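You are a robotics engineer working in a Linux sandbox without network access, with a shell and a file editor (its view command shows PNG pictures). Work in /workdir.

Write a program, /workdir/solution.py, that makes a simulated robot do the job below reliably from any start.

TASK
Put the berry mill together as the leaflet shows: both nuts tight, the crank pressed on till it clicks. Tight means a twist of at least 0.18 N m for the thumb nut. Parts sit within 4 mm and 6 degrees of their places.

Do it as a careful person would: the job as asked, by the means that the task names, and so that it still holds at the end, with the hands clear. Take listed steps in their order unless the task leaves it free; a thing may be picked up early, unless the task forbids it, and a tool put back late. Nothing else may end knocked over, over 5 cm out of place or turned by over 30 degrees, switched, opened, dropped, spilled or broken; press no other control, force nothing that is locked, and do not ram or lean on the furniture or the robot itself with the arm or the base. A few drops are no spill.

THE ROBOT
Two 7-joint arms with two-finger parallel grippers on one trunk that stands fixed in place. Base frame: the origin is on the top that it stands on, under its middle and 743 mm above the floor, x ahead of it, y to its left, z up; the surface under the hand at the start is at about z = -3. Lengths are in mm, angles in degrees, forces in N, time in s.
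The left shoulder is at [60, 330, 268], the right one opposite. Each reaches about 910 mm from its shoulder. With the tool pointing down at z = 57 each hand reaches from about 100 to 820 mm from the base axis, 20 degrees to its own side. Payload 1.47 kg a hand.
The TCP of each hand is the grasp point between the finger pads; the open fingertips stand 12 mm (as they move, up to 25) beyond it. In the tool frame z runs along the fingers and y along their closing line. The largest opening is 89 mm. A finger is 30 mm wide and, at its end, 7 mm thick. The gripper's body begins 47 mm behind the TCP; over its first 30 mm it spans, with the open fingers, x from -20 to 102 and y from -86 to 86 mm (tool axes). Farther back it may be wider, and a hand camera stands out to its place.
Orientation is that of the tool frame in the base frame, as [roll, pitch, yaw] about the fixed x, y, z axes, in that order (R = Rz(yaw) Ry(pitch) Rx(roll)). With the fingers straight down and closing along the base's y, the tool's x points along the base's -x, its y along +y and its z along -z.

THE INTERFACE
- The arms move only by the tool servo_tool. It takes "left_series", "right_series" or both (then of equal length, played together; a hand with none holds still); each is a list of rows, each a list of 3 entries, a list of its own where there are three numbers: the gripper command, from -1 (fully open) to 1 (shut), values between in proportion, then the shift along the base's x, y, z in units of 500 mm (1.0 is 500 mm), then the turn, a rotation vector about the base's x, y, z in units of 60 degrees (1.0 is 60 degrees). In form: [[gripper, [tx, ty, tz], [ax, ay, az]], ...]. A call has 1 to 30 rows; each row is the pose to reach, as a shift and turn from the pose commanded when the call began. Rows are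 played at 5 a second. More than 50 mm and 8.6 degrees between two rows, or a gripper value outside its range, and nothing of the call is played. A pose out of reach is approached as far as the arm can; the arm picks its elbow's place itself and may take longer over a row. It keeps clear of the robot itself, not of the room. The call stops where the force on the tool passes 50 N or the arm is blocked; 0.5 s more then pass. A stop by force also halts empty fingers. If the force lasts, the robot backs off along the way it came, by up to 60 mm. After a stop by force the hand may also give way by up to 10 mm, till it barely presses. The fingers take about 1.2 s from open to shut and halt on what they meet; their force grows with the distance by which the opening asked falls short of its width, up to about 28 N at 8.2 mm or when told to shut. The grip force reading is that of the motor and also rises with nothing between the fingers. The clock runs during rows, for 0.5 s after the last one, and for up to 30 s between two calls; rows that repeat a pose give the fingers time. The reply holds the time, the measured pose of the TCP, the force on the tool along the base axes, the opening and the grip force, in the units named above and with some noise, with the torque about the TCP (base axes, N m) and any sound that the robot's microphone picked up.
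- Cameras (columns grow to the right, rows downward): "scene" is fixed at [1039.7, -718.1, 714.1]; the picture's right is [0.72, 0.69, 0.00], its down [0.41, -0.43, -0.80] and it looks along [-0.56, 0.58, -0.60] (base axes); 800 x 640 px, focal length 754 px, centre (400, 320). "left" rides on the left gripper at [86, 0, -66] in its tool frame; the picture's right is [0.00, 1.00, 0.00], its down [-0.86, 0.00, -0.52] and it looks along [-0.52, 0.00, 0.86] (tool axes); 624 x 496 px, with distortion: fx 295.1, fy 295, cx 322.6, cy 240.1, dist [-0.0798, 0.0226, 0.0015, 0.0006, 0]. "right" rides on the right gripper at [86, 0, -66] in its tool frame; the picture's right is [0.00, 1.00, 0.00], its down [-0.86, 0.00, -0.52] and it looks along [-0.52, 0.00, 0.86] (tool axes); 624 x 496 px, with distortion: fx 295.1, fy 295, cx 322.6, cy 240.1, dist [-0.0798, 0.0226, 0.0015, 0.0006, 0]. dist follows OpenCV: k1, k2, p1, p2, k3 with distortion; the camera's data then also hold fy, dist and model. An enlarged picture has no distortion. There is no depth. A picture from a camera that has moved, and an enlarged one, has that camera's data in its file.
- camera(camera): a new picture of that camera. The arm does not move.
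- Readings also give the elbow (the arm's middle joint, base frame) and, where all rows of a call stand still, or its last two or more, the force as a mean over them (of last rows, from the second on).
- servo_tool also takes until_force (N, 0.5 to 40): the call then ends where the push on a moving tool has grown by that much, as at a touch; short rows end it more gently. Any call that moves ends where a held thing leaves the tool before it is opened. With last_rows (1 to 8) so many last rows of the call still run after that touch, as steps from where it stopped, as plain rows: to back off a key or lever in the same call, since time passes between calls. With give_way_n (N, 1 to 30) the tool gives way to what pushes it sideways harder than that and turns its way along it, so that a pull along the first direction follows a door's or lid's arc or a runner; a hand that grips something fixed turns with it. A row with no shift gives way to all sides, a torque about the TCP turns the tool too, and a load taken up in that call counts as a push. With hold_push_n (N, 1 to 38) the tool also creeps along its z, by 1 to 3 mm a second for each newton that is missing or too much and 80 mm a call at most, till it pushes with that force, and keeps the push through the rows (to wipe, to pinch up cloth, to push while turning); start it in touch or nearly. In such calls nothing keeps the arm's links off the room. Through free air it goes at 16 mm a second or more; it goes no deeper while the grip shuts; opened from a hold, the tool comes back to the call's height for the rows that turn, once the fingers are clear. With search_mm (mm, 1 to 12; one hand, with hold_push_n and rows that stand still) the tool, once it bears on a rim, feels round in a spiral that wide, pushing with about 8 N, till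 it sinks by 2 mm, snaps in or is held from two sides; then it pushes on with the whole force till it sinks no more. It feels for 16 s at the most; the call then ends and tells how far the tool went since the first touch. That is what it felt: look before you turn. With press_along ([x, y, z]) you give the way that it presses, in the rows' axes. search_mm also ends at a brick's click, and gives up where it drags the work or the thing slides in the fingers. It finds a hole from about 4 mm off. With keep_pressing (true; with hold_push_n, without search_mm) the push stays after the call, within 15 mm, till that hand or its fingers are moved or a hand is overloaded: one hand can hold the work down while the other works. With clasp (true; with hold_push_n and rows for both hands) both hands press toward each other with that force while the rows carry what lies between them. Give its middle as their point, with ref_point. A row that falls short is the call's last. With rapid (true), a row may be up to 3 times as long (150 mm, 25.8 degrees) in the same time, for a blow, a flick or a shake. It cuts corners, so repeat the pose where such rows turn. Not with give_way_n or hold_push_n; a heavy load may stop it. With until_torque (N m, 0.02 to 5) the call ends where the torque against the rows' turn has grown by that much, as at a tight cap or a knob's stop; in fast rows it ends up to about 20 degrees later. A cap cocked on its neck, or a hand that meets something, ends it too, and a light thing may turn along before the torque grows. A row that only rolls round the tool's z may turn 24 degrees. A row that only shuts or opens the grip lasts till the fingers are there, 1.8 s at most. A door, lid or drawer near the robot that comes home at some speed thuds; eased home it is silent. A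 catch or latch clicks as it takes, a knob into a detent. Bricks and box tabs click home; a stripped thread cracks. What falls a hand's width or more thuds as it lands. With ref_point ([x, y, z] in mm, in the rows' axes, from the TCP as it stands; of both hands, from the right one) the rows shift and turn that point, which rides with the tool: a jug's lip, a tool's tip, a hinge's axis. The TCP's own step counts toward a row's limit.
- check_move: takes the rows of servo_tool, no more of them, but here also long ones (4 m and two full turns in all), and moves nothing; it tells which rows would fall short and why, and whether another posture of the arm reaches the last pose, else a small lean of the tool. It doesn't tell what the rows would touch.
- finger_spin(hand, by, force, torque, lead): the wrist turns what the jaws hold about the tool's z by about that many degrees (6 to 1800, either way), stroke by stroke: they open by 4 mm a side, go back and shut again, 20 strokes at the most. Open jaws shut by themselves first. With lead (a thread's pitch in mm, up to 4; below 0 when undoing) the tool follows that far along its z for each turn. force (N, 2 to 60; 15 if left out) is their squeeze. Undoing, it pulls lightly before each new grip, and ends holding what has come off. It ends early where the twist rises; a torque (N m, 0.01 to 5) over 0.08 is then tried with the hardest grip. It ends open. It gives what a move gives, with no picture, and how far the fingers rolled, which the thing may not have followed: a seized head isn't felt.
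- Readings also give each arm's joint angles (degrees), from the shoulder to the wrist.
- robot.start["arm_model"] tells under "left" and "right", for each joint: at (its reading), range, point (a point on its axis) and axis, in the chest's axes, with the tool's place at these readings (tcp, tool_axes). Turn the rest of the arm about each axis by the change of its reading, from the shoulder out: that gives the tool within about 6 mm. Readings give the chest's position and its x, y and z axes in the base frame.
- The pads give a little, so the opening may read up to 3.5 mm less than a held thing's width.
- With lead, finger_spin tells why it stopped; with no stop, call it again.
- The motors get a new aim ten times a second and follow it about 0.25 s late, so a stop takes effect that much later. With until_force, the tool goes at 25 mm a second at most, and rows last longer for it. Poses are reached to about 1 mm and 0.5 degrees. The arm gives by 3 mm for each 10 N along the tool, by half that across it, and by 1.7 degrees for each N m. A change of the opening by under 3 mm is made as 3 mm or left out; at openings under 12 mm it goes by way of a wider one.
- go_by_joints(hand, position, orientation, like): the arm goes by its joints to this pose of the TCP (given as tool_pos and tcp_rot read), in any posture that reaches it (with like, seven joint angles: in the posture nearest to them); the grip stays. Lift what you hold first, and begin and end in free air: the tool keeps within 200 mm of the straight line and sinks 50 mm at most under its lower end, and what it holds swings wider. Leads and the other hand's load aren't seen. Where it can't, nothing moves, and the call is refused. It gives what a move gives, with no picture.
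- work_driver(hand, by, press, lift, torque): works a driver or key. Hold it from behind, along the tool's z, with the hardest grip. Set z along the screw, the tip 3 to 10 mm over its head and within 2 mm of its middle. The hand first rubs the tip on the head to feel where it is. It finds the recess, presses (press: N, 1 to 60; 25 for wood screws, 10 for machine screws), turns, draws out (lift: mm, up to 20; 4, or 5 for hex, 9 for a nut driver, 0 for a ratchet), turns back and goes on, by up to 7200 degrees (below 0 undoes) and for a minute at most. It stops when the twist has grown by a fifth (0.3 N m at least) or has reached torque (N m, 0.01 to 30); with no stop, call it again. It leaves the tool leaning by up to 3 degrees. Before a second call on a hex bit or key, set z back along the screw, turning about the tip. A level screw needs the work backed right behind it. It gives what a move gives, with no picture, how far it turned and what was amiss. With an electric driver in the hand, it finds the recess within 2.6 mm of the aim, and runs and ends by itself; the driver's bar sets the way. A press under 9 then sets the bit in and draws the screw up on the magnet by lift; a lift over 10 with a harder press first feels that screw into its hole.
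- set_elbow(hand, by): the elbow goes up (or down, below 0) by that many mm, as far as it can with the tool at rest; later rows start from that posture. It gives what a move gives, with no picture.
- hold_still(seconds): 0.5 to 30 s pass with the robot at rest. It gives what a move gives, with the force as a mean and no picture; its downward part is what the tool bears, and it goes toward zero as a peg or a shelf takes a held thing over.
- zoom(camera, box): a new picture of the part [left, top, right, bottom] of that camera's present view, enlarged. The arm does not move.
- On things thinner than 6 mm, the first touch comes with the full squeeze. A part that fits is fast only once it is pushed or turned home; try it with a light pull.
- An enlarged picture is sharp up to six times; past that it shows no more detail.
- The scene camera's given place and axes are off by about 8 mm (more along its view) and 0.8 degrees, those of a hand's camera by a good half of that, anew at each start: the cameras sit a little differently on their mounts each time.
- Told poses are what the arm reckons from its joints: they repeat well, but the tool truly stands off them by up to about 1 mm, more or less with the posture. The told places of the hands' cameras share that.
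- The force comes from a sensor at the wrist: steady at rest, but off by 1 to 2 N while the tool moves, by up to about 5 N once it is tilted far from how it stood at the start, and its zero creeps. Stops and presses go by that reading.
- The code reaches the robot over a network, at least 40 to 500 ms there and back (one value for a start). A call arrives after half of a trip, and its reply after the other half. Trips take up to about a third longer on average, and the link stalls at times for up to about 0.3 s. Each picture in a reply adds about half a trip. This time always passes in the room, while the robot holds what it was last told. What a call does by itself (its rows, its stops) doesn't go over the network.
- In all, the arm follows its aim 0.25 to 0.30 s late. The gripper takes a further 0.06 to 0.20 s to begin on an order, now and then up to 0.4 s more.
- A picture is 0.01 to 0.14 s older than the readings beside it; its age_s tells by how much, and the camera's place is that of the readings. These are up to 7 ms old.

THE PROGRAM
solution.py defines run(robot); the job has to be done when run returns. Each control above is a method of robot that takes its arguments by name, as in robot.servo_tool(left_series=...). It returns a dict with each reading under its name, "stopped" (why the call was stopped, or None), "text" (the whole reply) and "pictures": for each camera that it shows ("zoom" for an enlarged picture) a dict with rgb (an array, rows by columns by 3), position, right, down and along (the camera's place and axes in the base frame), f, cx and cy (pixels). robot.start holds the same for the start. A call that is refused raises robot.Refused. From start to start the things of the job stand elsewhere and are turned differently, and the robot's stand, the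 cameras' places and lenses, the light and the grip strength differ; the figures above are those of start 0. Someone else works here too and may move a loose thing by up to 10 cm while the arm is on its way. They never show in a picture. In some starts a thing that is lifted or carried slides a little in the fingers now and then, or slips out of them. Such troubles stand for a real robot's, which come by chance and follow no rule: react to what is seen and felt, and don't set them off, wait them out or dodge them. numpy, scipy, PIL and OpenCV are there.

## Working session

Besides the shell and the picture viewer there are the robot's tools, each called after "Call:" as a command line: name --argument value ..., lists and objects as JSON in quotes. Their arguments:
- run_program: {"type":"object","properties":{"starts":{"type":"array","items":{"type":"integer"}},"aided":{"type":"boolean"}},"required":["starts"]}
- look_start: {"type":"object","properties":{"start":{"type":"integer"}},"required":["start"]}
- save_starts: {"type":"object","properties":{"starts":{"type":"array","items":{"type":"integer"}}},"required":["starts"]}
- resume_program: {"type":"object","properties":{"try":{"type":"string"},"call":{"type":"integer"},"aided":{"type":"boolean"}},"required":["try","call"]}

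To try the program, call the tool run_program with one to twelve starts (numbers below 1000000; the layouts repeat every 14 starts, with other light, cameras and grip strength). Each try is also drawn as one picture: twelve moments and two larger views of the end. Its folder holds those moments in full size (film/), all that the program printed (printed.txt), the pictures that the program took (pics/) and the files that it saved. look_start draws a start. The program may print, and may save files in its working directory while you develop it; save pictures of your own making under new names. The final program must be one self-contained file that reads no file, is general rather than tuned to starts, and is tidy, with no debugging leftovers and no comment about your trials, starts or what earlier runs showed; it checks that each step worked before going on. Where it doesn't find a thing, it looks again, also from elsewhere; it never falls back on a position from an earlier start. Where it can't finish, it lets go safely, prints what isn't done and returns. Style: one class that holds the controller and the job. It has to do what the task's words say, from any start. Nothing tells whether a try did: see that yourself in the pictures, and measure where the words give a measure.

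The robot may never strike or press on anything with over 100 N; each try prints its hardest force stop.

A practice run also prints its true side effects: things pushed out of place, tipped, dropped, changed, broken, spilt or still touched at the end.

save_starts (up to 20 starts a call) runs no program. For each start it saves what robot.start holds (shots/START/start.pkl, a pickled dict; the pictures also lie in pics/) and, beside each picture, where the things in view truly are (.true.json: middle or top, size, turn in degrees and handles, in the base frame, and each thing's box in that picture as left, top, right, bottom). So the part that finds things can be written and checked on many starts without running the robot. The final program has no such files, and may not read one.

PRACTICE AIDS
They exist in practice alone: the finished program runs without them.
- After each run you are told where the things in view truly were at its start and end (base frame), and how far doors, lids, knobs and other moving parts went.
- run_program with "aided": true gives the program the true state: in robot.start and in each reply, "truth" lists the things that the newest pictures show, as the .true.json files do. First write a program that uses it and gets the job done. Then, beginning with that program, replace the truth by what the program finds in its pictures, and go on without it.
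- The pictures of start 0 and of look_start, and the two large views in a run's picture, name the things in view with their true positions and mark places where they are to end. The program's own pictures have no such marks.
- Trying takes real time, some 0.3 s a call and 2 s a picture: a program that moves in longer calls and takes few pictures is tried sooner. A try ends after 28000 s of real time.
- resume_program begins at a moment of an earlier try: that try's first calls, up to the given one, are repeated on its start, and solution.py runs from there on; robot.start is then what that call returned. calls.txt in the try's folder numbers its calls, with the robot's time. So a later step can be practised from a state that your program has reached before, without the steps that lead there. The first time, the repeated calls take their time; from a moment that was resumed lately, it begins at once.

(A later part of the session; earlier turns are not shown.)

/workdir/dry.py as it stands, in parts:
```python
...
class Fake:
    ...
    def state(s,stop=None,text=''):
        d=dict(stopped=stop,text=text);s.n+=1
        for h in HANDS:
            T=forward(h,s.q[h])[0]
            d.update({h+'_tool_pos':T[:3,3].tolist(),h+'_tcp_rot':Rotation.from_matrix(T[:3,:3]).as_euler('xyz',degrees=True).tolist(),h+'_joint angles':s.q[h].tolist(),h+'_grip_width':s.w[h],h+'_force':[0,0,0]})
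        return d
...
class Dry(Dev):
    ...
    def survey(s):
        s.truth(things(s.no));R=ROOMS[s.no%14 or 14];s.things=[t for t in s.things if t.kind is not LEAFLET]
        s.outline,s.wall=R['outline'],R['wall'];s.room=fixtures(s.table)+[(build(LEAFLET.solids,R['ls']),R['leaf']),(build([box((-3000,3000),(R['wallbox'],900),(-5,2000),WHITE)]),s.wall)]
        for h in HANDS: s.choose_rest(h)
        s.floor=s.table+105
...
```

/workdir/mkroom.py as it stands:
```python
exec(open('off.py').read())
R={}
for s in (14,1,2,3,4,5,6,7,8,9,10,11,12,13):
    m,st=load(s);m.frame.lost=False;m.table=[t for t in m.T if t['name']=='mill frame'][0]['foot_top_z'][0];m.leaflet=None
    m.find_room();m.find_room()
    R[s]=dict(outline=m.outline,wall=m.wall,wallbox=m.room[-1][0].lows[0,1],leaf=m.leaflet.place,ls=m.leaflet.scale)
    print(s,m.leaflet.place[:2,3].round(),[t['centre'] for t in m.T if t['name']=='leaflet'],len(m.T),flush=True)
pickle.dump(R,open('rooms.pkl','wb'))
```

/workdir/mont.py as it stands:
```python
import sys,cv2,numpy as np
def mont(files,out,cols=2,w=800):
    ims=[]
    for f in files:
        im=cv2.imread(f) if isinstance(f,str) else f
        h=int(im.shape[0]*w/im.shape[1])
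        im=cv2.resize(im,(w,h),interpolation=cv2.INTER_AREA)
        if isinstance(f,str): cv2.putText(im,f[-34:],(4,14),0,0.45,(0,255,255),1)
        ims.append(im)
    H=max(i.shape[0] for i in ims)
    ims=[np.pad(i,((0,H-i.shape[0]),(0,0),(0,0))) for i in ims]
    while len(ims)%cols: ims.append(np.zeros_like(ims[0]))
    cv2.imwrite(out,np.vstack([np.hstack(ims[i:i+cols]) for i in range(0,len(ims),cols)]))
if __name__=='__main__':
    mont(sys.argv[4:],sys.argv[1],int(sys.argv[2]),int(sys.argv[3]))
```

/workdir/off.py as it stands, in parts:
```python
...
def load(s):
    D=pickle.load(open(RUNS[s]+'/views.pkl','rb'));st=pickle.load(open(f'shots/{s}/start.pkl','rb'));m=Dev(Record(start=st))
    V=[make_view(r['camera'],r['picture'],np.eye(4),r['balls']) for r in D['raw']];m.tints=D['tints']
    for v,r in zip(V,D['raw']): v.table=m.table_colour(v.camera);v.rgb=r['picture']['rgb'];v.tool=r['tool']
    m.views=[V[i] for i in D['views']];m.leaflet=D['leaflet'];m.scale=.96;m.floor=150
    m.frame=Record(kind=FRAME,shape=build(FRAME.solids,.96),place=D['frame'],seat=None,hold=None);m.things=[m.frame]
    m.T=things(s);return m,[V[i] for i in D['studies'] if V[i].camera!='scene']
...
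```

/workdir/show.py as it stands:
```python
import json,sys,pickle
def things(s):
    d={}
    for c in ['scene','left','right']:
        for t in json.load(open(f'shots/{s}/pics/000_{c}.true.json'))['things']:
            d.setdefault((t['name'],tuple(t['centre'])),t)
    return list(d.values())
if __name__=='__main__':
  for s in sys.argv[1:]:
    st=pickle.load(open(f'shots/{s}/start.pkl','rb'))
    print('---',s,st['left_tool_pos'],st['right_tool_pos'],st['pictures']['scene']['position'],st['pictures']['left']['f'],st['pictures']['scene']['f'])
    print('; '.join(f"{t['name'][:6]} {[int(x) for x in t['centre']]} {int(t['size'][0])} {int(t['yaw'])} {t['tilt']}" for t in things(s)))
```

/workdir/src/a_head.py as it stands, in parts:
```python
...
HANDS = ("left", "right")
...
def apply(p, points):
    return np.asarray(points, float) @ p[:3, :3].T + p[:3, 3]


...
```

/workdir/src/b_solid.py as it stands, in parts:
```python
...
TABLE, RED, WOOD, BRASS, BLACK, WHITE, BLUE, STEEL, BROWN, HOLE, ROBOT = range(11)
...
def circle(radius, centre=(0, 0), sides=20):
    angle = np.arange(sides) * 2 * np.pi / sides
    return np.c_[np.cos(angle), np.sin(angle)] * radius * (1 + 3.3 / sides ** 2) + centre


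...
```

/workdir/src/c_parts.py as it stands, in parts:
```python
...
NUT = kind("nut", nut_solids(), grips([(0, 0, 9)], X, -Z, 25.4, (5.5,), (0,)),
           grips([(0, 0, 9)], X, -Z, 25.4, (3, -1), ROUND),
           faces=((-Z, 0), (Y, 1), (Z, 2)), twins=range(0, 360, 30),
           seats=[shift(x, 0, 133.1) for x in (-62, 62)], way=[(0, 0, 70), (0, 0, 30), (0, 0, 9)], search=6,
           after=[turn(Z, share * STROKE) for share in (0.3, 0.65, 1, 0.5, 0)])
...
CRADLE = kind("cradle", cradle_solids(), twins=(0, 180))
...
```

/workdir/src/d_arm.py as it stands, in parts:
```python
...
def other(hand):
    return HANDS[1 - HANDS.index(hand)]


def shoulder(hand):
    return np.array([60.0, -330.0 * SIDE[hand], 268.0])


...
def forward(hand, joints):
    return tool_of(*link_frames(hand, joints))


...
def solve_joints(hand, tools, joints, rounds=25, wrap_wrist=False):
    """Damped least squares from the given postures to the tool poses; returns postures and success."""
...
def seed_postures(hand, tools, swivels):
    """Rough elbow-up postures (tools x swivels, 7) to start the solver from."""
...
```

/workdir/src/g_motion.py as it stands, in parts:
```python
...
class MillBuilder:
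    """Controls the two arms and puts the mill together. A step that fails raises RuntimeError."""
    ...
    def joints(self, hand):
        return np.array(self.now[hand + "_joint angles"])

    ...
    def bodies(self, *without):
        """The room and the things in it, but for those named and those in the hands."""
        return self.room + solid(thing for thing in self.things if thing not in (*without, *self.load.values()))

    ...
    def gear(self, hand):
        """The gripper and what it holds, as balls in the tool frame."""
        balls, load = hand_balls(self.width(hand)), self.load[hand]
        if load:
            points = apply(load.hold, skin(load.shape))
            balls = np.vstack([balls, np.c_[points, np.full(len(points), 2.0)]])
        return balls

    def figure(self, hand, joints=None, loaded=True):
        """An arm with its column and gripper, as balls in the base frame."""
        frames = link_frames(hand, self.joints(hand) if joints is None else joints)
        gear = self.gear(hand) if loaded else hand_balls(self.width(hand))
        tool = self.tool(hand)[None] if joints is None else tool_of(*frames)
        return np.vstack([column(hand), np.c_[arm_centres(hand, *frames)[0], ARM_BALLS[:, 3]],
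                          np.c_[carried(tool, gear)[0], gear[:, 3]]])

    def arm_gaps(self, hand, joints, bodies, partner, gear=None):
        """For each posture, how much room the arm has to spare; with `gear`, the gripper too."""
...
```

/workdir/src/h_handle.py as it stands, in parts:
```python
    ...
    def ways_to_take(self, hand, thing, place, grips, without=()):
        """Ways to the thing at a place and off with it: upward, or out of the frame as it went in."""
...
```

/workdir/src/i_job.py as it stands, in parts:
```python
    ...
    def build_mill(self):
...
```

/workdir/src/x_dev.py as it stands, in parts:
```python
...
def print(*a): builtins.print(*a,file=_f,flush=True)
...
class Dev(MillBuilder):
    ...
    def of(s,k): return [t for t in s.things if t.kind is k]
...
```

```bash
cd /workdir && sed -i 's/,flush=True)$/)/' mkroom.py && export OMP_NUM_THREADS=1 OPENBLAS_NUM_THREADS=1; time python mkroom.py && (timeout 400 python dry.py 14 1 2 > o1.txt 2>&1 & timeout 400 python dry.py 3 4 5 > o2.txt 2>&1; wait; cat o1.txt o2.txt)
```

```text
14 [370. 334.] [[367.0, 331.0, 130.0]] 12
1 [640. 308.] [[636.0, 297.0, 125.0]] 12
2 [ 537. -444.] [[535.0, -443.0, 118.0]] 11
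3 [731.  37.] [] 11
4 [653.  -7.] [[648.0, -6.0, 129.0]] 12
5 [405. 364.] [[411.0, 362.0, 134.0]] 12
6 [577. 136.] [[568.0, 132.0, 131.0]] 12
7 [598. -97.] [[593.0, -99.0, 135.0]] 12
8 [613. 235.] [[613.0, 232.0, 127.0]] 12
9 [ 622. -235.] [[620.0, -234.0, 131.0]] 11
10 [688. 117.] [[682.0, 114.0, 124.0]] 12
11 [539. 253.] [[536.0, 246.0, 130.0]] 12
12 [502. 165.] [[505.0, 165.0, 128.0]] 12
13 [565. 258.] [[559.0, 248.0, 120.0]] 12
== 14 (0) pan:r0.9 (3) shor:r0.4 (5) long:l1.4 (5) cap:l0.3 (6) cap:r0.6 (6) nut:r0.2 (7) Trouble: the hands cannot get at the nut or its seat.
Trouble: the hands cannot get at the nut or its seat.
Trouble: the hands cannot get at the nut or its seat.
Trouble: the hands cannot get at the nut or its seat.
Trouble: the hands cannot get at the nut or its seat.
Trouble: the hands cannot get at the nut or its seat.
Trouble: the hands cannot get at the nut or its seat.
Trouble: the hands cannot get at the nut or its seat.
Giving up: a step keeps failing.
Not done: nut, hopper, crank, pressing the crank on.
   calls 96 robot time 177 cpu 34
== 1 (0) SITE(4.5) [244. 314.],-94->[244. 214.],-74 (4) fram:l0.4 (4) pan:r2.3 (7) LAY[ 490 -237] (7) pan:l7.2 (8) Trouble: no hand finds a free way to the work.
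LAY[ 490 -237] (11) pan:l7.1 (11) Trouble: no hand finds a free way to the work.
LAY[ 490 -237] (14) pan:l7.6 (14) Trouble: no hand finds a free way to the work.
LAY[ 490 -237] (17) pan:l7.8 (17) Trouble: no hand finds a free way to the work.
LAY[ 490 -237] (20) pan:l8.3 (20) Trouble: no hand finds a free way to the work.
LAY[ 490 -237] (23) pan:l8.5 (23) Trouble: no hand finds a free way to the work.
LAY[ 490 -237] (25) pan:l9.0 (25) Trouble: no hand finds a free way to the work.
LAY[ 490 -237] (28) pan:l9.2 (28) Trouble: no hand finds a free way to the work.
Giving up: a step keeps failing.
LAY[ 490 -237] (31) Not done: pan, short roller, long roller, cap, cap, nut, nut, hopper, crank, pressing the crank on.
   calls 136 robot time 213 cpu 30
== 2 (0) pan:r1.0 (2) shor:l1.0 (3) long:l0.1 (3) LAY[708  77] (3) long:l0.4 (3) cap:r0.6 (4) cap:r1.0 (4) nut:r0.1 (5) nut:r0.1 (5) hopp:r-0.0 (6) cran:r1.9 (7) The mill is put together.
   calls 173 robot time 320 cpu 7
== 3 (0) SITE(4.5) [427.  68.],50->[427.  18.],30 (2) fram:r0.0 (3) pan:r1.2 (5) shor:l0.7 (6) long:l0.4 (6) cap:l0.3 (7) cap:l1.1 (7) nut:l0.1 (8) nut:l0.1 (8) hopp:r0.8 (9) cran:l2.1 (10) The mill is put together.
   calls 174 robot time 330 cpu 11
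== 4 (0) pan:r0.6 (3) shor:r0.3 (4) long:l1.3 (6) cap:l0.3 (8) cap:l0.4 (8) nut:l0.3 (9) nut:r1.2 (11) hopp:r0.0 (12) cran:r1.8 (13) The mill is put together.
   calls 168 robot time 321 cpu 17
== 5 (0) SITE(4.5) [481.  83.],-165->[581.  33.],-165 (3) fram:l0.0 (3) pan:r0.7 (6) LAY[ 676 -191] (6) pan:l0.8 (6) shor:l0.3 (7) long:l0.4 (8) cap:l0.3 (9) cap:r0.6 (9) nut:l0.5 (10) nut:r0.5 (10) hopp:l2.4 (11) cran:l1.7 (12) The mill is put together.
   calls 190 robot time 383 cpu 12
real	1m27.101s
user	1m26.347s
sys	0m0.696s
```

```bash
cd /workdir && export OMP_NUM_THREADS=1 OPENBLAS_NUM_THREADS=1; (timeout 500 python dry.py 6 7 8 9 > o1.txt 2>&1 & timeout 500 python dry.py 10 11 12 13 > o2.txt 2>&1; wait; cat o1.txt o2.txt | uniq | cut -c1-420); python show.py 14 1
```

```text
== 6 (0) pan:l1.9 (2) shor:l0.7 (3) long:l2.3 (3) cap:l0.5 (4) cap:l1.7 (5) nut:l0.4 (6) nut:l2.3 (6) hopp:l-0.0 (8) cran:l1.9 (9) The mill is put together.
   calls 160 robot time 303 cpu 9
== 7 (0) SITE(4.5) [404.  14.],46->[354. 114.],46 (5) pan:l0.5 (6) LAY[ 310 -328] (6) cap:r0.3 (12) LAY[265 225] (12) fram:l0.0 (13) pan:l1.3 (15) shor:l0.3 (19) long:l0.4 (19) cap:r0.8 (22) cap:l1.5 (23) nut:l0.2 (23) nut:l0.2 (24) hopp:l0.2 (25) cran:l2.3 (26) The mill is put together.
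   calls 215 robot time 422 cpu 31
== 8 (0) pan:r0.9 (1) shor:r0.4 (2) long:r0.8 (3) cap:r0.3 (3) cap:r0.3 (4) nut:r0.2 (4) nut:r1.2 (5) hopp:r1.8 (5) Trouble: the hands cannot get at the crank or its seat.
Trouble: the hands cannot get at the crank or its seat.
Giving up: a step keeps failing.
Not done: crank, pressing the crank on.
   calls 124 robot time 221 cpu 9
== 9 (0) SITE(4.5) [157. -66.],-108->[ 157. -116.],-88 (3) fram:l0.0 (3) pan:r2.8 (5) Trouble: no hand finds a free way to the work.
LAY[ 394 -191] (7) pan:r2.8 (8) Trouble: no hand finds a free way to the work.
LAY[ 394 -191] (10) pan:r2.8 (11) Trouble: the right arm finds no free way.
LAY[ 394 -191] (15) pan:r3.0 (15) Trouble: no hand finds a free way to the work.
LAY[ 400 -192] (18) pan:r3.0 (18) Trouble: no hand finds a free way to the work.
LAY[ 394 -169] (21) pan:r3.3 (21) Trouble: the right arm finds no free way.
LAY[ 394 -169] (26) pan:r3.7 (26) shor:r1.0 (35) long:r3.5 (35) cap:r0.3 (36) cap:r1.6 (37) nut:r0.3 (37) nut:r2.2 (38) hopp:r0.2 (39) cran:r3.7 (39) The mill is put together.
   calls 244 robot time 445 cpu 39
== 10 (0) pan:r2.8 (2) shor:r2.6 (2) long:l3.1 (3) LAY[ 258 -123] (3) long:l0.8 (3) cap:l0.3 (4) cap:l1.4 (4) nut:l0.3 (5) nut:l1.0 (5) hopp:l0.0 (7) cran:l3.7 (8) Trouble: the left arm finds no free way.
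The mill is put together.
   calls 176 robot time 339 cpu 24
== 11 (0) pan:r1.3 (2) shor:r0.4 (4) long:r0.6 (5) cap:r0.3 (5) cap:r0.3 (6) nut:r0.2 (7) nut:l0.5 (7) hopp:r1.1 (8) Trouble: the hands cannot get at the crank or its seat.
Trouble: the hands cannot get at the crank or its seat.
Giving up: a step keeps failing.
Not done: crank, pressing the crank on.
   calls 128 robot time 243 cpu 16
== 12 (0) SITE(4.5) [ 355. -199.],-85->[ 455. -199.],-85 (4) fram:r0.0 (4) pan:r3.1 (6) shor:r0.4 (10) long:l0.7 (10) cap:l0.4 (11) Trouble: the left arm finds no free way.
cap:l2.9 (16) nut:l0.2 (21) nut:r0.4 (22) hopp:r0.0 (22) cran:r1.9 (23) The mill is put together.
   calls 170 robot time 325 cpu 23
== 13 (0) pan:r0.5 (2) shor:r0.3 (3) long:r0.4 (3) cap:r0.3 (4) cap:r1.4 (4) nut:r0.1 (5) nut:r0.1 (5) hopp:r4.5 (6) cran:r6.3 (7) The mill is put together.
   calls 158 robot time 307 cpu 7
--- 14 [420.5, 193.4, 302.9] [360.5, -152.5, 355.2] [1333.8 -763.3  972.1] 295.1 879.2
mill f [406, 66, 64] 188 -68 0; juice  [608, -75, 14] 85 23 0; long-s [179, -104, 22] 36 -105 90; short- [183, -36, 22] 36 -105 90; bearin [406, -130, 10] 26 32 0; bearin [146, 101, 10] 26 -63 0; wooden [829, -193, 39] 86 -172 0; thumb  [47, 247, 5] 24 -119 0; thumb  [201, 201, 5] 24 113 0; crank [664, 87, 8] 81 -1 90; leafle [367, 331, 130] 420 -4 0; roller [174, -70, 7] 94 -15 0
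--- 1 [370.4, 415.5, 312.6] [391.4, 30.1, 334.6] [-40.7 793.5 791.9] 295.1 782.0
mill f [244, 314, 67] 190 -94 0; juice  [155, 69, 16] 86 -151 0; long-s [355, 517, 25] 36 -163 90; short- [417, 551, 25] 36 -163 90; bearin [401, 161, 13] 27 166 0; bearin [106, 477, 13] 27 139 0; wooden [286, -164, 42] 87 142 0; thumb  [515, 546, 7] 25 -178 0; thumb  [399, 259, 7] 25 128 0; crank [546, 14, 10] 82 -108 90; roller [382, 540, 9] 95 -73 0; leafle [636, 297, 125] 398 -89 0
```

```bash
cd /workdir && cat > top.py <<'EOF'
def top(m,extra=(),path=None,balls=(),title=''):
    im=np.full((760,620,3),235,np.uint8)
    P=lambda p:(int((p[0]+200)/2),int((760-p[1])/2))
    cv2.polylines(im,[np.array([P(p[0]) for p in m.outline])],True,(0,150,0),1)
    col={RED:(40,40,200),WOOD:(80,160,220),BRASS:(0,170,190),BLACK:(0,0,0),WHITE:(170,170,170),BROWN:(40,70,120),ROBOT:(120,120,120),BLUE:(200,80,0),STEEL:(200,200,200),HOLE:(0,0,0),TABLE:(0,200,0)}
    for sh,p in list(m.bodies()[1:])+list(extra):
        c=apply(p,sh.corners)
        for a,b in sh.edges: cv2.line(im,P(c[a]),P(c[b]),col[sh.stuff[0]],1)
    F=m.frame.place;cv2.arrowedLine(im,P(F[:3,3]),P(apply(F,(160,0,0))),(0,0,255),1);cv2.arrowedLine(im,P(F[:3,3]),P(apply(F,(0,-230,0))),(255,0,0),1)
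    for B in balls:
        for b in B: cv2.circle(im,P(b),int(b[3]/2),(200,0,200),1)
    for h in HANDS: cv2.circle(im,P(shoulder(h)),26,(0,0,0),2)
    cv2.putText(im,title,(5,20),0,.7,(0,0,0),2)
    if path: cv2.imwrite(path,im)
    return im
EOF
cat > d1.py <<'EOF'
__name__='x';exec(open('dry.py').read());exec(open('top.py').read())
from mont import mont
def mk(no):
    r=Fake(pickle.load(open(f'shots/{no}/start.pkl','rb')));m=Dry(r);r.m=m;m.no=no;m.t0=time.time();m.survey();return m
EOF
cat > d2.py <<'EOF'
exec(open('d1.py').read())
ims=[]
for no in (14,1,8,9,11,12):
    m=mk(no);ims.append(top(m,balls=[m.figure(h,m.rest[h])[::2] for h in HANDS],title=str(no)))
mont(ims,'v/a.png',3,600)
EOF
export OMP_NUM_THREADS=1 OPENBLAS_NUM_THREADS=1; python d2.py
```

```text
(no output)
```

View /workdir/v/a.png

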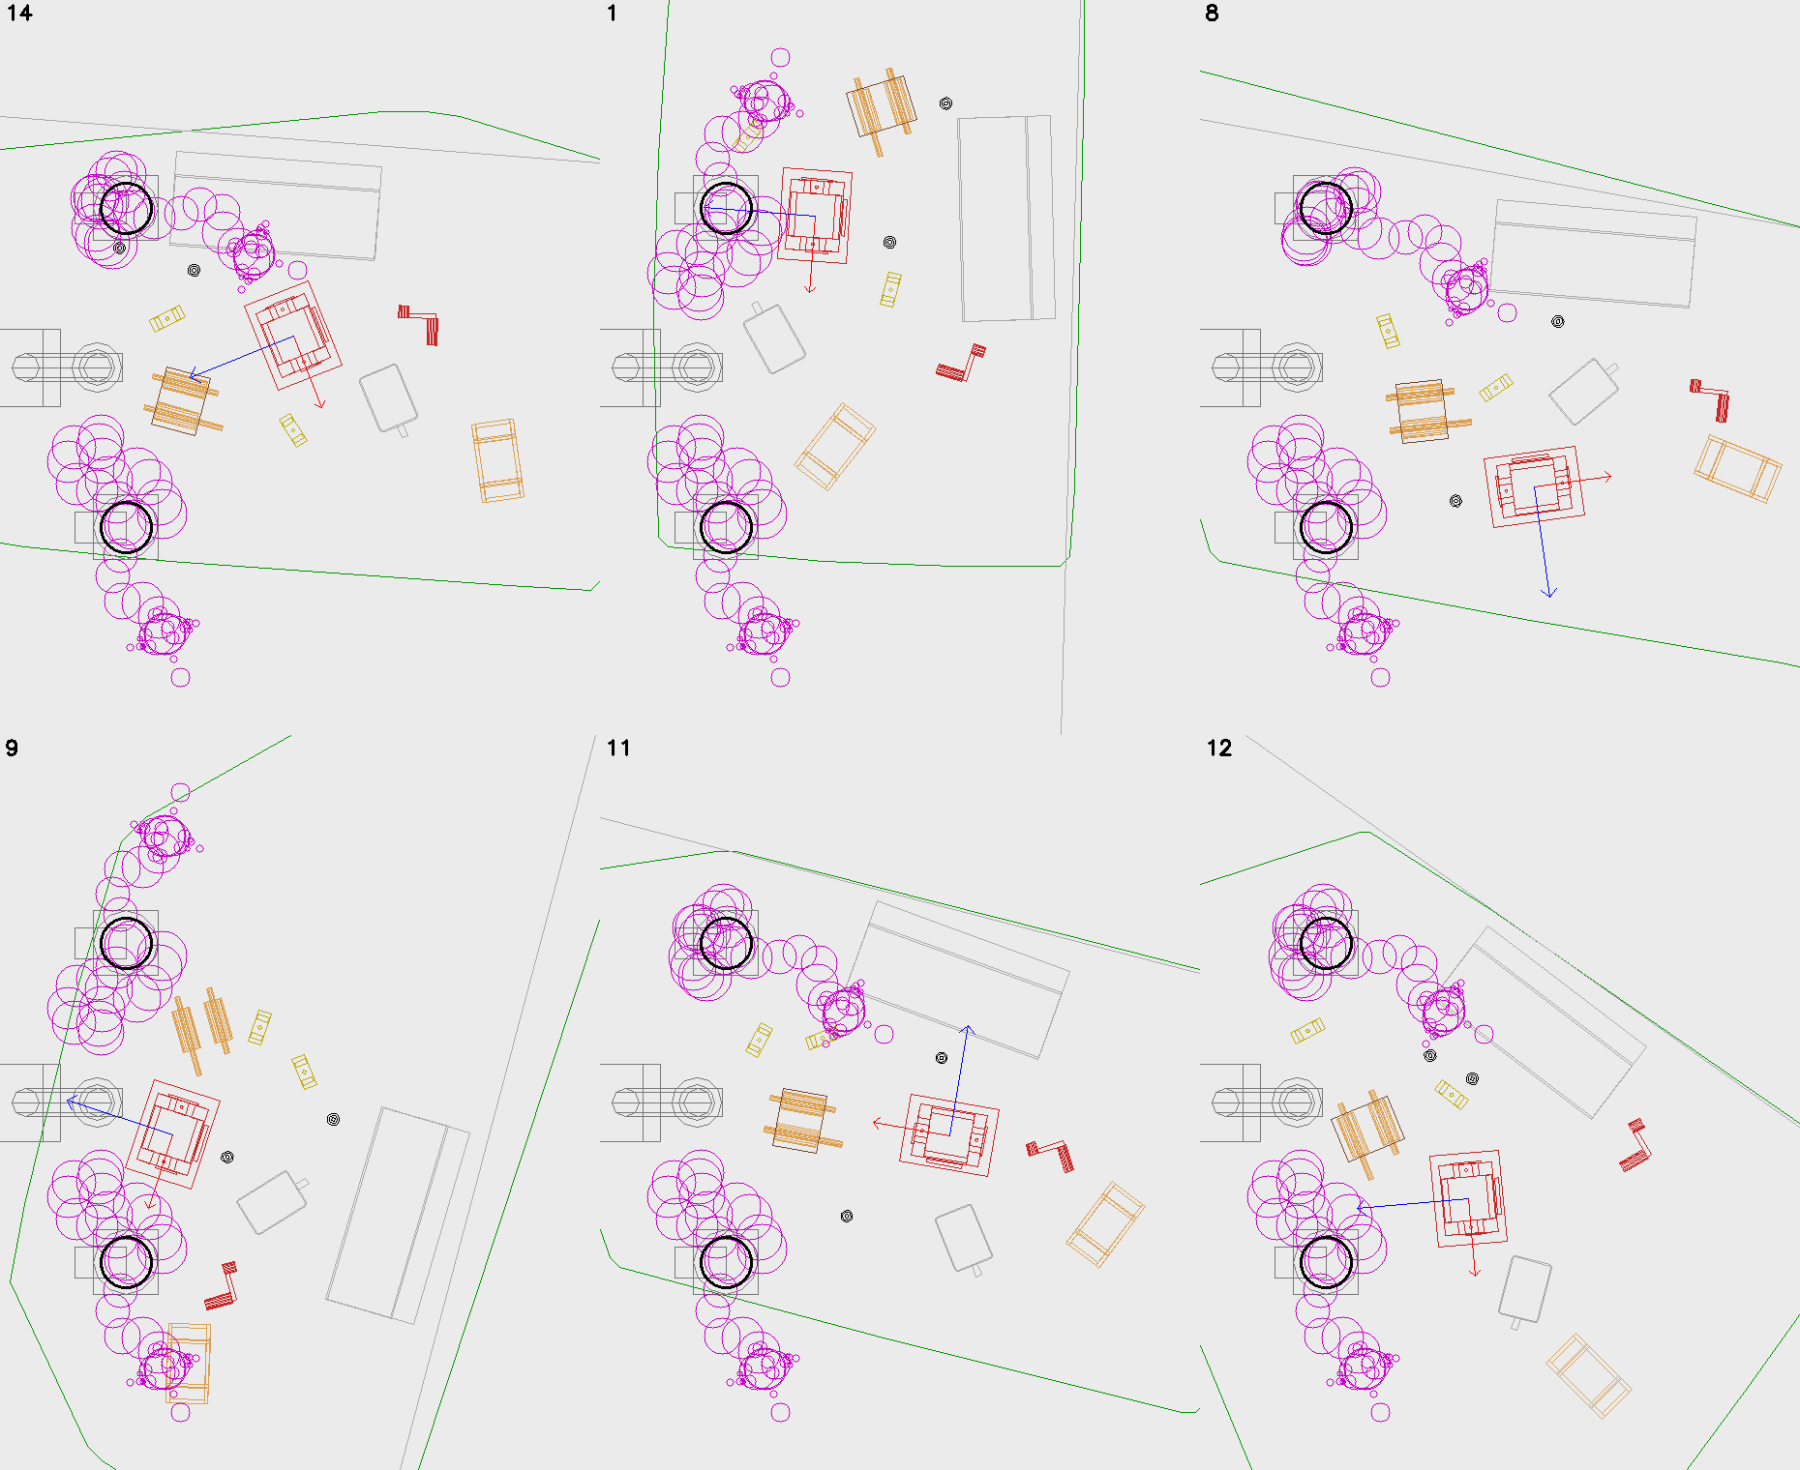

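```bash
cd /workdir && cat > d3.py <<'EOF'
exec(open('d1.py').read())
m=mk(14);nut=[t for t in m.of(NUT) if t.place[0,3]<100][0]
for h in HANDS: m.robot.q[h]=m.rest[h]
m.now.update(m.robot.state());print(m.rest)
m.things=[t for t in m.things if t is nut or t is m.frame or t.kind is CRADLE]
op=m.postures
def post(hand,chains,bodies,partner=None):
    print(hand,'clear chains',len(chains))
    for sw in (0,35,-35,70,-70,100,-100):
        q,ok=solve_joints(hand,chains[:,3],seed_postures(hand,chains[:,3],(sw,)),wrap_wrist=True)
        if not ok.any(): print(sw,'no ik');continue
        q=q[ok];far=np.array([[0,0,5000,1.]])
        g0=m.arm_gaps(hand,q,[],far);g1=m.arm_gaps(hand,q,bodies,far);g2=m.arm_gaps(hand,q,[],m.figure(other(hand)));g=np.minimum(g1,g2);i=g.argmax()
        print(sw,ok.sum(),'self',g0.max().round(),'room',g1.max().round(),'partner',g2.max().round(),'all',g.max().round(),q[i].round(),chains[ok][i,3,:3,2].round(2))
    return op(hand,chains,bodies,partner)
m.postures=post
for h in HANDS: print(len(m.ways_to_take(h,nut,nut.place,NUT.pinches)))
EOF
export OMP_NUM_THREADS=1 OPENBLAS_NUM_THREADS=1; python d3.py
cat > d4.py <<'EOF'
exec(open('d1.py').read())
class D(Dry):
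    def route(s,h,goal):
        r=MillBuilder.route(s,h,goal)
        if r is None:
            e=np.array([s.joints(h),goal]);print('\nNOROUTE',h,e.round().tolist(),'gaps',s.arm_gaps(h,e,s.bodies(),s.figure(other(h)),s.gear(h)).round(),forward(h,e)[:,:3,3].round().tolist(),forward(h,e)[:,2,2].round(2),'line',s.arm_gaps(h,np.linspace(e[0],e[1],12),s.bodies(),s.figure(other(h)),s.gear(h)).round())
            s.nr=getattr(s,'nr',0)+1
            if s.nr>1: raise SystemExit
        return r
for no in (1,9,10,12):
    r=Fake(pickle.load(open(f'shots/{no}/start.pkl','rb')));m=D(r);r.m=m;m.no=no;m.t0=time.time();m.say(f'== {no}')
    try: m.build_mill()
    except SystemExit: pass
EOF
python d4.py
```

```text
{'left': array([ 20., -20.,   0.,  80.,   0., 120.,   0.]), 'right': array([-70., -50.,   0., 150.,   0.,  80.,   0.])}
left clear chains 72
0 no ik
35 no ik
-35 no ik
70 no ik
-70 8 self 23.0 room 6.0 partner 23.0 all 6.0 [   1.   12.   87.  164.  -11.   62. -167.] [-0.01  0.71 -0.71]
100 no ik
-100 8 self 23.0 room 6.0 partner 23.0 all 6.0 [   1.   12.   87.  164.  -11.   62. -167.] [-0.01  0.71 -0.71]
0
right clear chains 72
0 58 self 28.0 room 28.0 partner 20.0 all 10.0 [ 92.  28.  -1. 120. -72.  15. -82.] [ 0.24  0.44 -0.87]
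35 72 self 28.0 room -1.0 partner 20.0 all -1.0 [115.  40. -29. 137. -19. -40.  28.] [-0.01  0.71 -0.71]
-35 72 self 28.0 room 28.0 partner 20.0 all 20.0 [  55.   34.   29.  120.  -93.    9. -104.] [-0.01  0.5  -0.87]
70 72 self 28.0 room -42.0 partner 20.0 all -42.0 [131.  50. -50. 134. -33. -46.  52.] [-0.01  0.71 -0.71]
-70 72 self 28.0 room 28.0 partner 20.0 all 20.0 [  45.   38.   41.  120.  -96.   15. -105.] [-0.01  0.5  -0.87]
100 72 self 28.0 room -47.0 partner 20.0 all -47.0 [119.  32. -20. 120.  90.   4. -76.] [-0.01  0.5  -0.87]
-100 72 self 28.0 room 28.0 partner 20.0 all 20.0 [  58.   34.   26.  120.  -92.    7. -104.] [-0.01  0.5  -0.87]
0
== 1 (0) SITE(4.5) [244. 314.],-94->[244. 214.],-74 (4) fram:l0.4 (4) pan:r2.3 (8) LAY[ 490 -237] (8) pan:l7.2 (8) 
NOROUTE left [[38.0, 25.0, 3.0, 109.0, 78.0, 36.0, -114.0], [132.0, -12.0, -0.0, 155.0, -24.0, 82.0, 161.0]] gaps [28.  9.] [[490.0, -144.0, 144.0], [32.0, 153.0, 122.0]] [-0.64 -0.64] line [ 28.  28.  -3. -10. -41. -61. -64. -69. -70. -45. -23.   9.]
Trouble: no hand finds a free way to the work.
LAY[ 490 -237] (11) pan:l7.1 (11) 
NOROUTE left [[38.0, 25.0, 3.0, 110.0, 78.0, 36.0, -113.0], [132.0, -11.0, -0.0, 155.0, -24.0, 83.0, 161.0]] gaps [28.  9.] [[490.0, -141.0, 146.0], [29.0, 152.0, 125.0]] [-0.64 -0.64] line [ 28.  28.  -4. -12. -42. -62. -66. -70. -71. -44. -24.   9.]
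== 9 (0) SITE(4.5) [157. -66.],-108->[ 157. -116.],-88 (3) fram:l0.0 (3) pan:r2.8 (5) 
NOROUTE right [[27.0, 28.0, -0.0, 95.0, -4.0, 97.0, -5.0], [109.0, -12.0, 34.0, 150.0, -20.0, 73.0, -30.0]] gaps [28.  9.] [[438.0, -160.0, 145.0], [-61.0, -124.0, 123.0]] [-0.77 -0.77] line [ 28.  28.   9.  -5.  -5. -11. -15. -26. -69. -64.  -7.   9.]
Trouble: no hand finds a free way to the work.
LAY[ 394 -191] (8) pan:r2.8 (8) 
NOROUTE right [[37.0, 20.0, -1.0, 104.0, -12.0, 84.0, -20.0], [139.0, -19.0, -1.0, 155.0, -22.0, 68.0, -31.0]] gaps [28.  9.] [[438.0, -115.0, 147.0], [-59.0, -124.0, 124.0]] [-0.87 -0.87] line [ 28.  28.  28.  27.  -0.  -1.  -5. -31. -76. -32.  -6.   9.]
== 10 (0) pan:r2.8 (2) shor:r2.6 (2) long:l3.1 (3) LAY[ 258 -123] (3) long:l0.8 (3) cap:l0.3 (4) cap:l1.4 (4) nut:l0.3 (5) nut:l1.0 (5) hopp:l0.0 (7) cran:l3.7 (7) 
NOROUTE left [[132.0, -16.0, -3.0, 161.0, -26.0, 76.0, 71.0], [11.0, -19.0, -0.0, 151.0, 19.0, 89.0, 110.0]] gaps [10. 28.] [[42.0, 158.0, 103.0], [204.0, 221.0, 164.0]] [-0.71 -0.71] line [ 10. -14. -32. -12. -16. -19. -16.  -8.   6.  24.  28.  28.]

NOROUTE left [[132.0, -16.0, -3.0, 161.0, -26.0, 76.0, 71.0], [7.0, 2.0, -0.0, 142.0, 20.0, 94.0, 103.0]] gaps [10. 28.] [[42.0, 158.0, 103.0], [220.0, 226.0, 142.0]] [-0.71 -0.5 ] line [ 10. -13. -41. -25. -24. -24. -23. -22. -13.  13.  28.  28.]
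== 12 (0) SITE(4.5) [ 355. -199.],-85->[ 455. -199.],-85 (4) fram:r0.0 (4) pan:r3.1 (6) shor:r0.4 (10) long:l0.7 (10) cap:l0.4 (11) 
NOROUTE left [[50.0, 29.0, 0.0, 83.0, 0.0, 68.0, 55.0], [150.0, -49.0, -31.0, 161.0, -29.0, 80.0, -12.0]] gaps [28. 23.] [[450.0, -140.0, 194.0], [3.0, 138.0, 158.0]] [-1.   -0.97] line [ 28.  28.  28.  28.  25.  19.  -3.   5.  10.  -9. -19.  23.]
Trouble: the left arm finds no free way.
cap:l2.9 (17) nut:l0.2 (22) nut:r0.4 (22) hopp:r0.0 (23) cran:r1.9 (24) The mill is put together.
```

```bash
cd /workdir && cat > d3.py <<'EOF'
exec(open('d1.py').read())
m=mk(14);nut=[t for t in m.of(NUT) if t.place[0,3]<100][0]
for h in HANDS: m.robot.q[h]=m.rest[h]
m.now.update(m.robot.state())
m.things=[t for t in m.things if t is nut or t is m.frame or t.kind is CRADLE]
op=m.postures
def post(hand,chains,bodies,partner=None):
    for st in range(chains.shape[1]):
      out=[]
      for sw in (0,-35,-70):
        q,ok=solve_joints(hand,chains[:,st],seed_postures(hand,chains[:,st],(sw,)),wrap_wrist=True)
        q=q[ok];far=np.array([[0,0,5000,1.]])
        g1=m.arm_gaps(hand,q,bodies,far);g2=m.arm_gaps(hand,q,[],m.figure(other(hand)));g=np.minimum(g1,g2);i=g.argmax()
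        out.append((int(ok.sum()),int(g1.max()),int(g2.max()),int((g>0).sum()),chains[ok][i,3,:3,2].round(2).tolist()))
      print(st,out)
    return op(hand,chains,bodies,partner)
m.postures=post
print(len(m.ways_to_take('right',nut,nut.place,NUT.pinches)))
EOF
export OMP_NUM_THREADS=1 OPENBLAS_NUM_THREADS=1; python d3.py
```

```text
0 [(46, 28, -20, 0, [-0.01, 0.71, -0.71]), (64, 28, -16, 0, [-0.01, 0.5, -0.87]), (72, 28, -16, 0, [-0.01, 0.5, -0.87])]
1 [(54, 28, 16, 14, [-0.01, 0.5, -0.87]), (72, 28, 16, 14, [-0.01, 0.5, -0.87]), (72, 28, 16, 14, [-0.01, 0.5, -0.87])]
2 [(54, 28, 28, 6, [0.24, 0.44, -0.87]), (72, 28, 28, 14, [-0.01, 0.5, -0.87]), (72, 28, 28, 14, [-0.01, 0.5, -0.87])]
3 [(58, 28, 20, 6, [0.24, 0.44, -0.87]), (72, 28, 20, 14, [-0.01, 0.5, -0.87]), (72, 28, 20, 14, [-0.01, 0.5, -0.87])]
4 [(54, 28, 19, 6, [0.24, 0.44, -0.87]), (72, 28, 19, 14, [-0.01, 0.5, -0.87]), (72, 28, 19, 14, [-0.01, 0.5, -0.87])]
5 [(46, 28, -48, 0, [0.24, 0.44, -0.87]), (72, 28, -41, 0, [-0.01, 0.5, -0.87]), (72, 28, -41, 0, [-0.01, 0.5, -0.87])]
0
```

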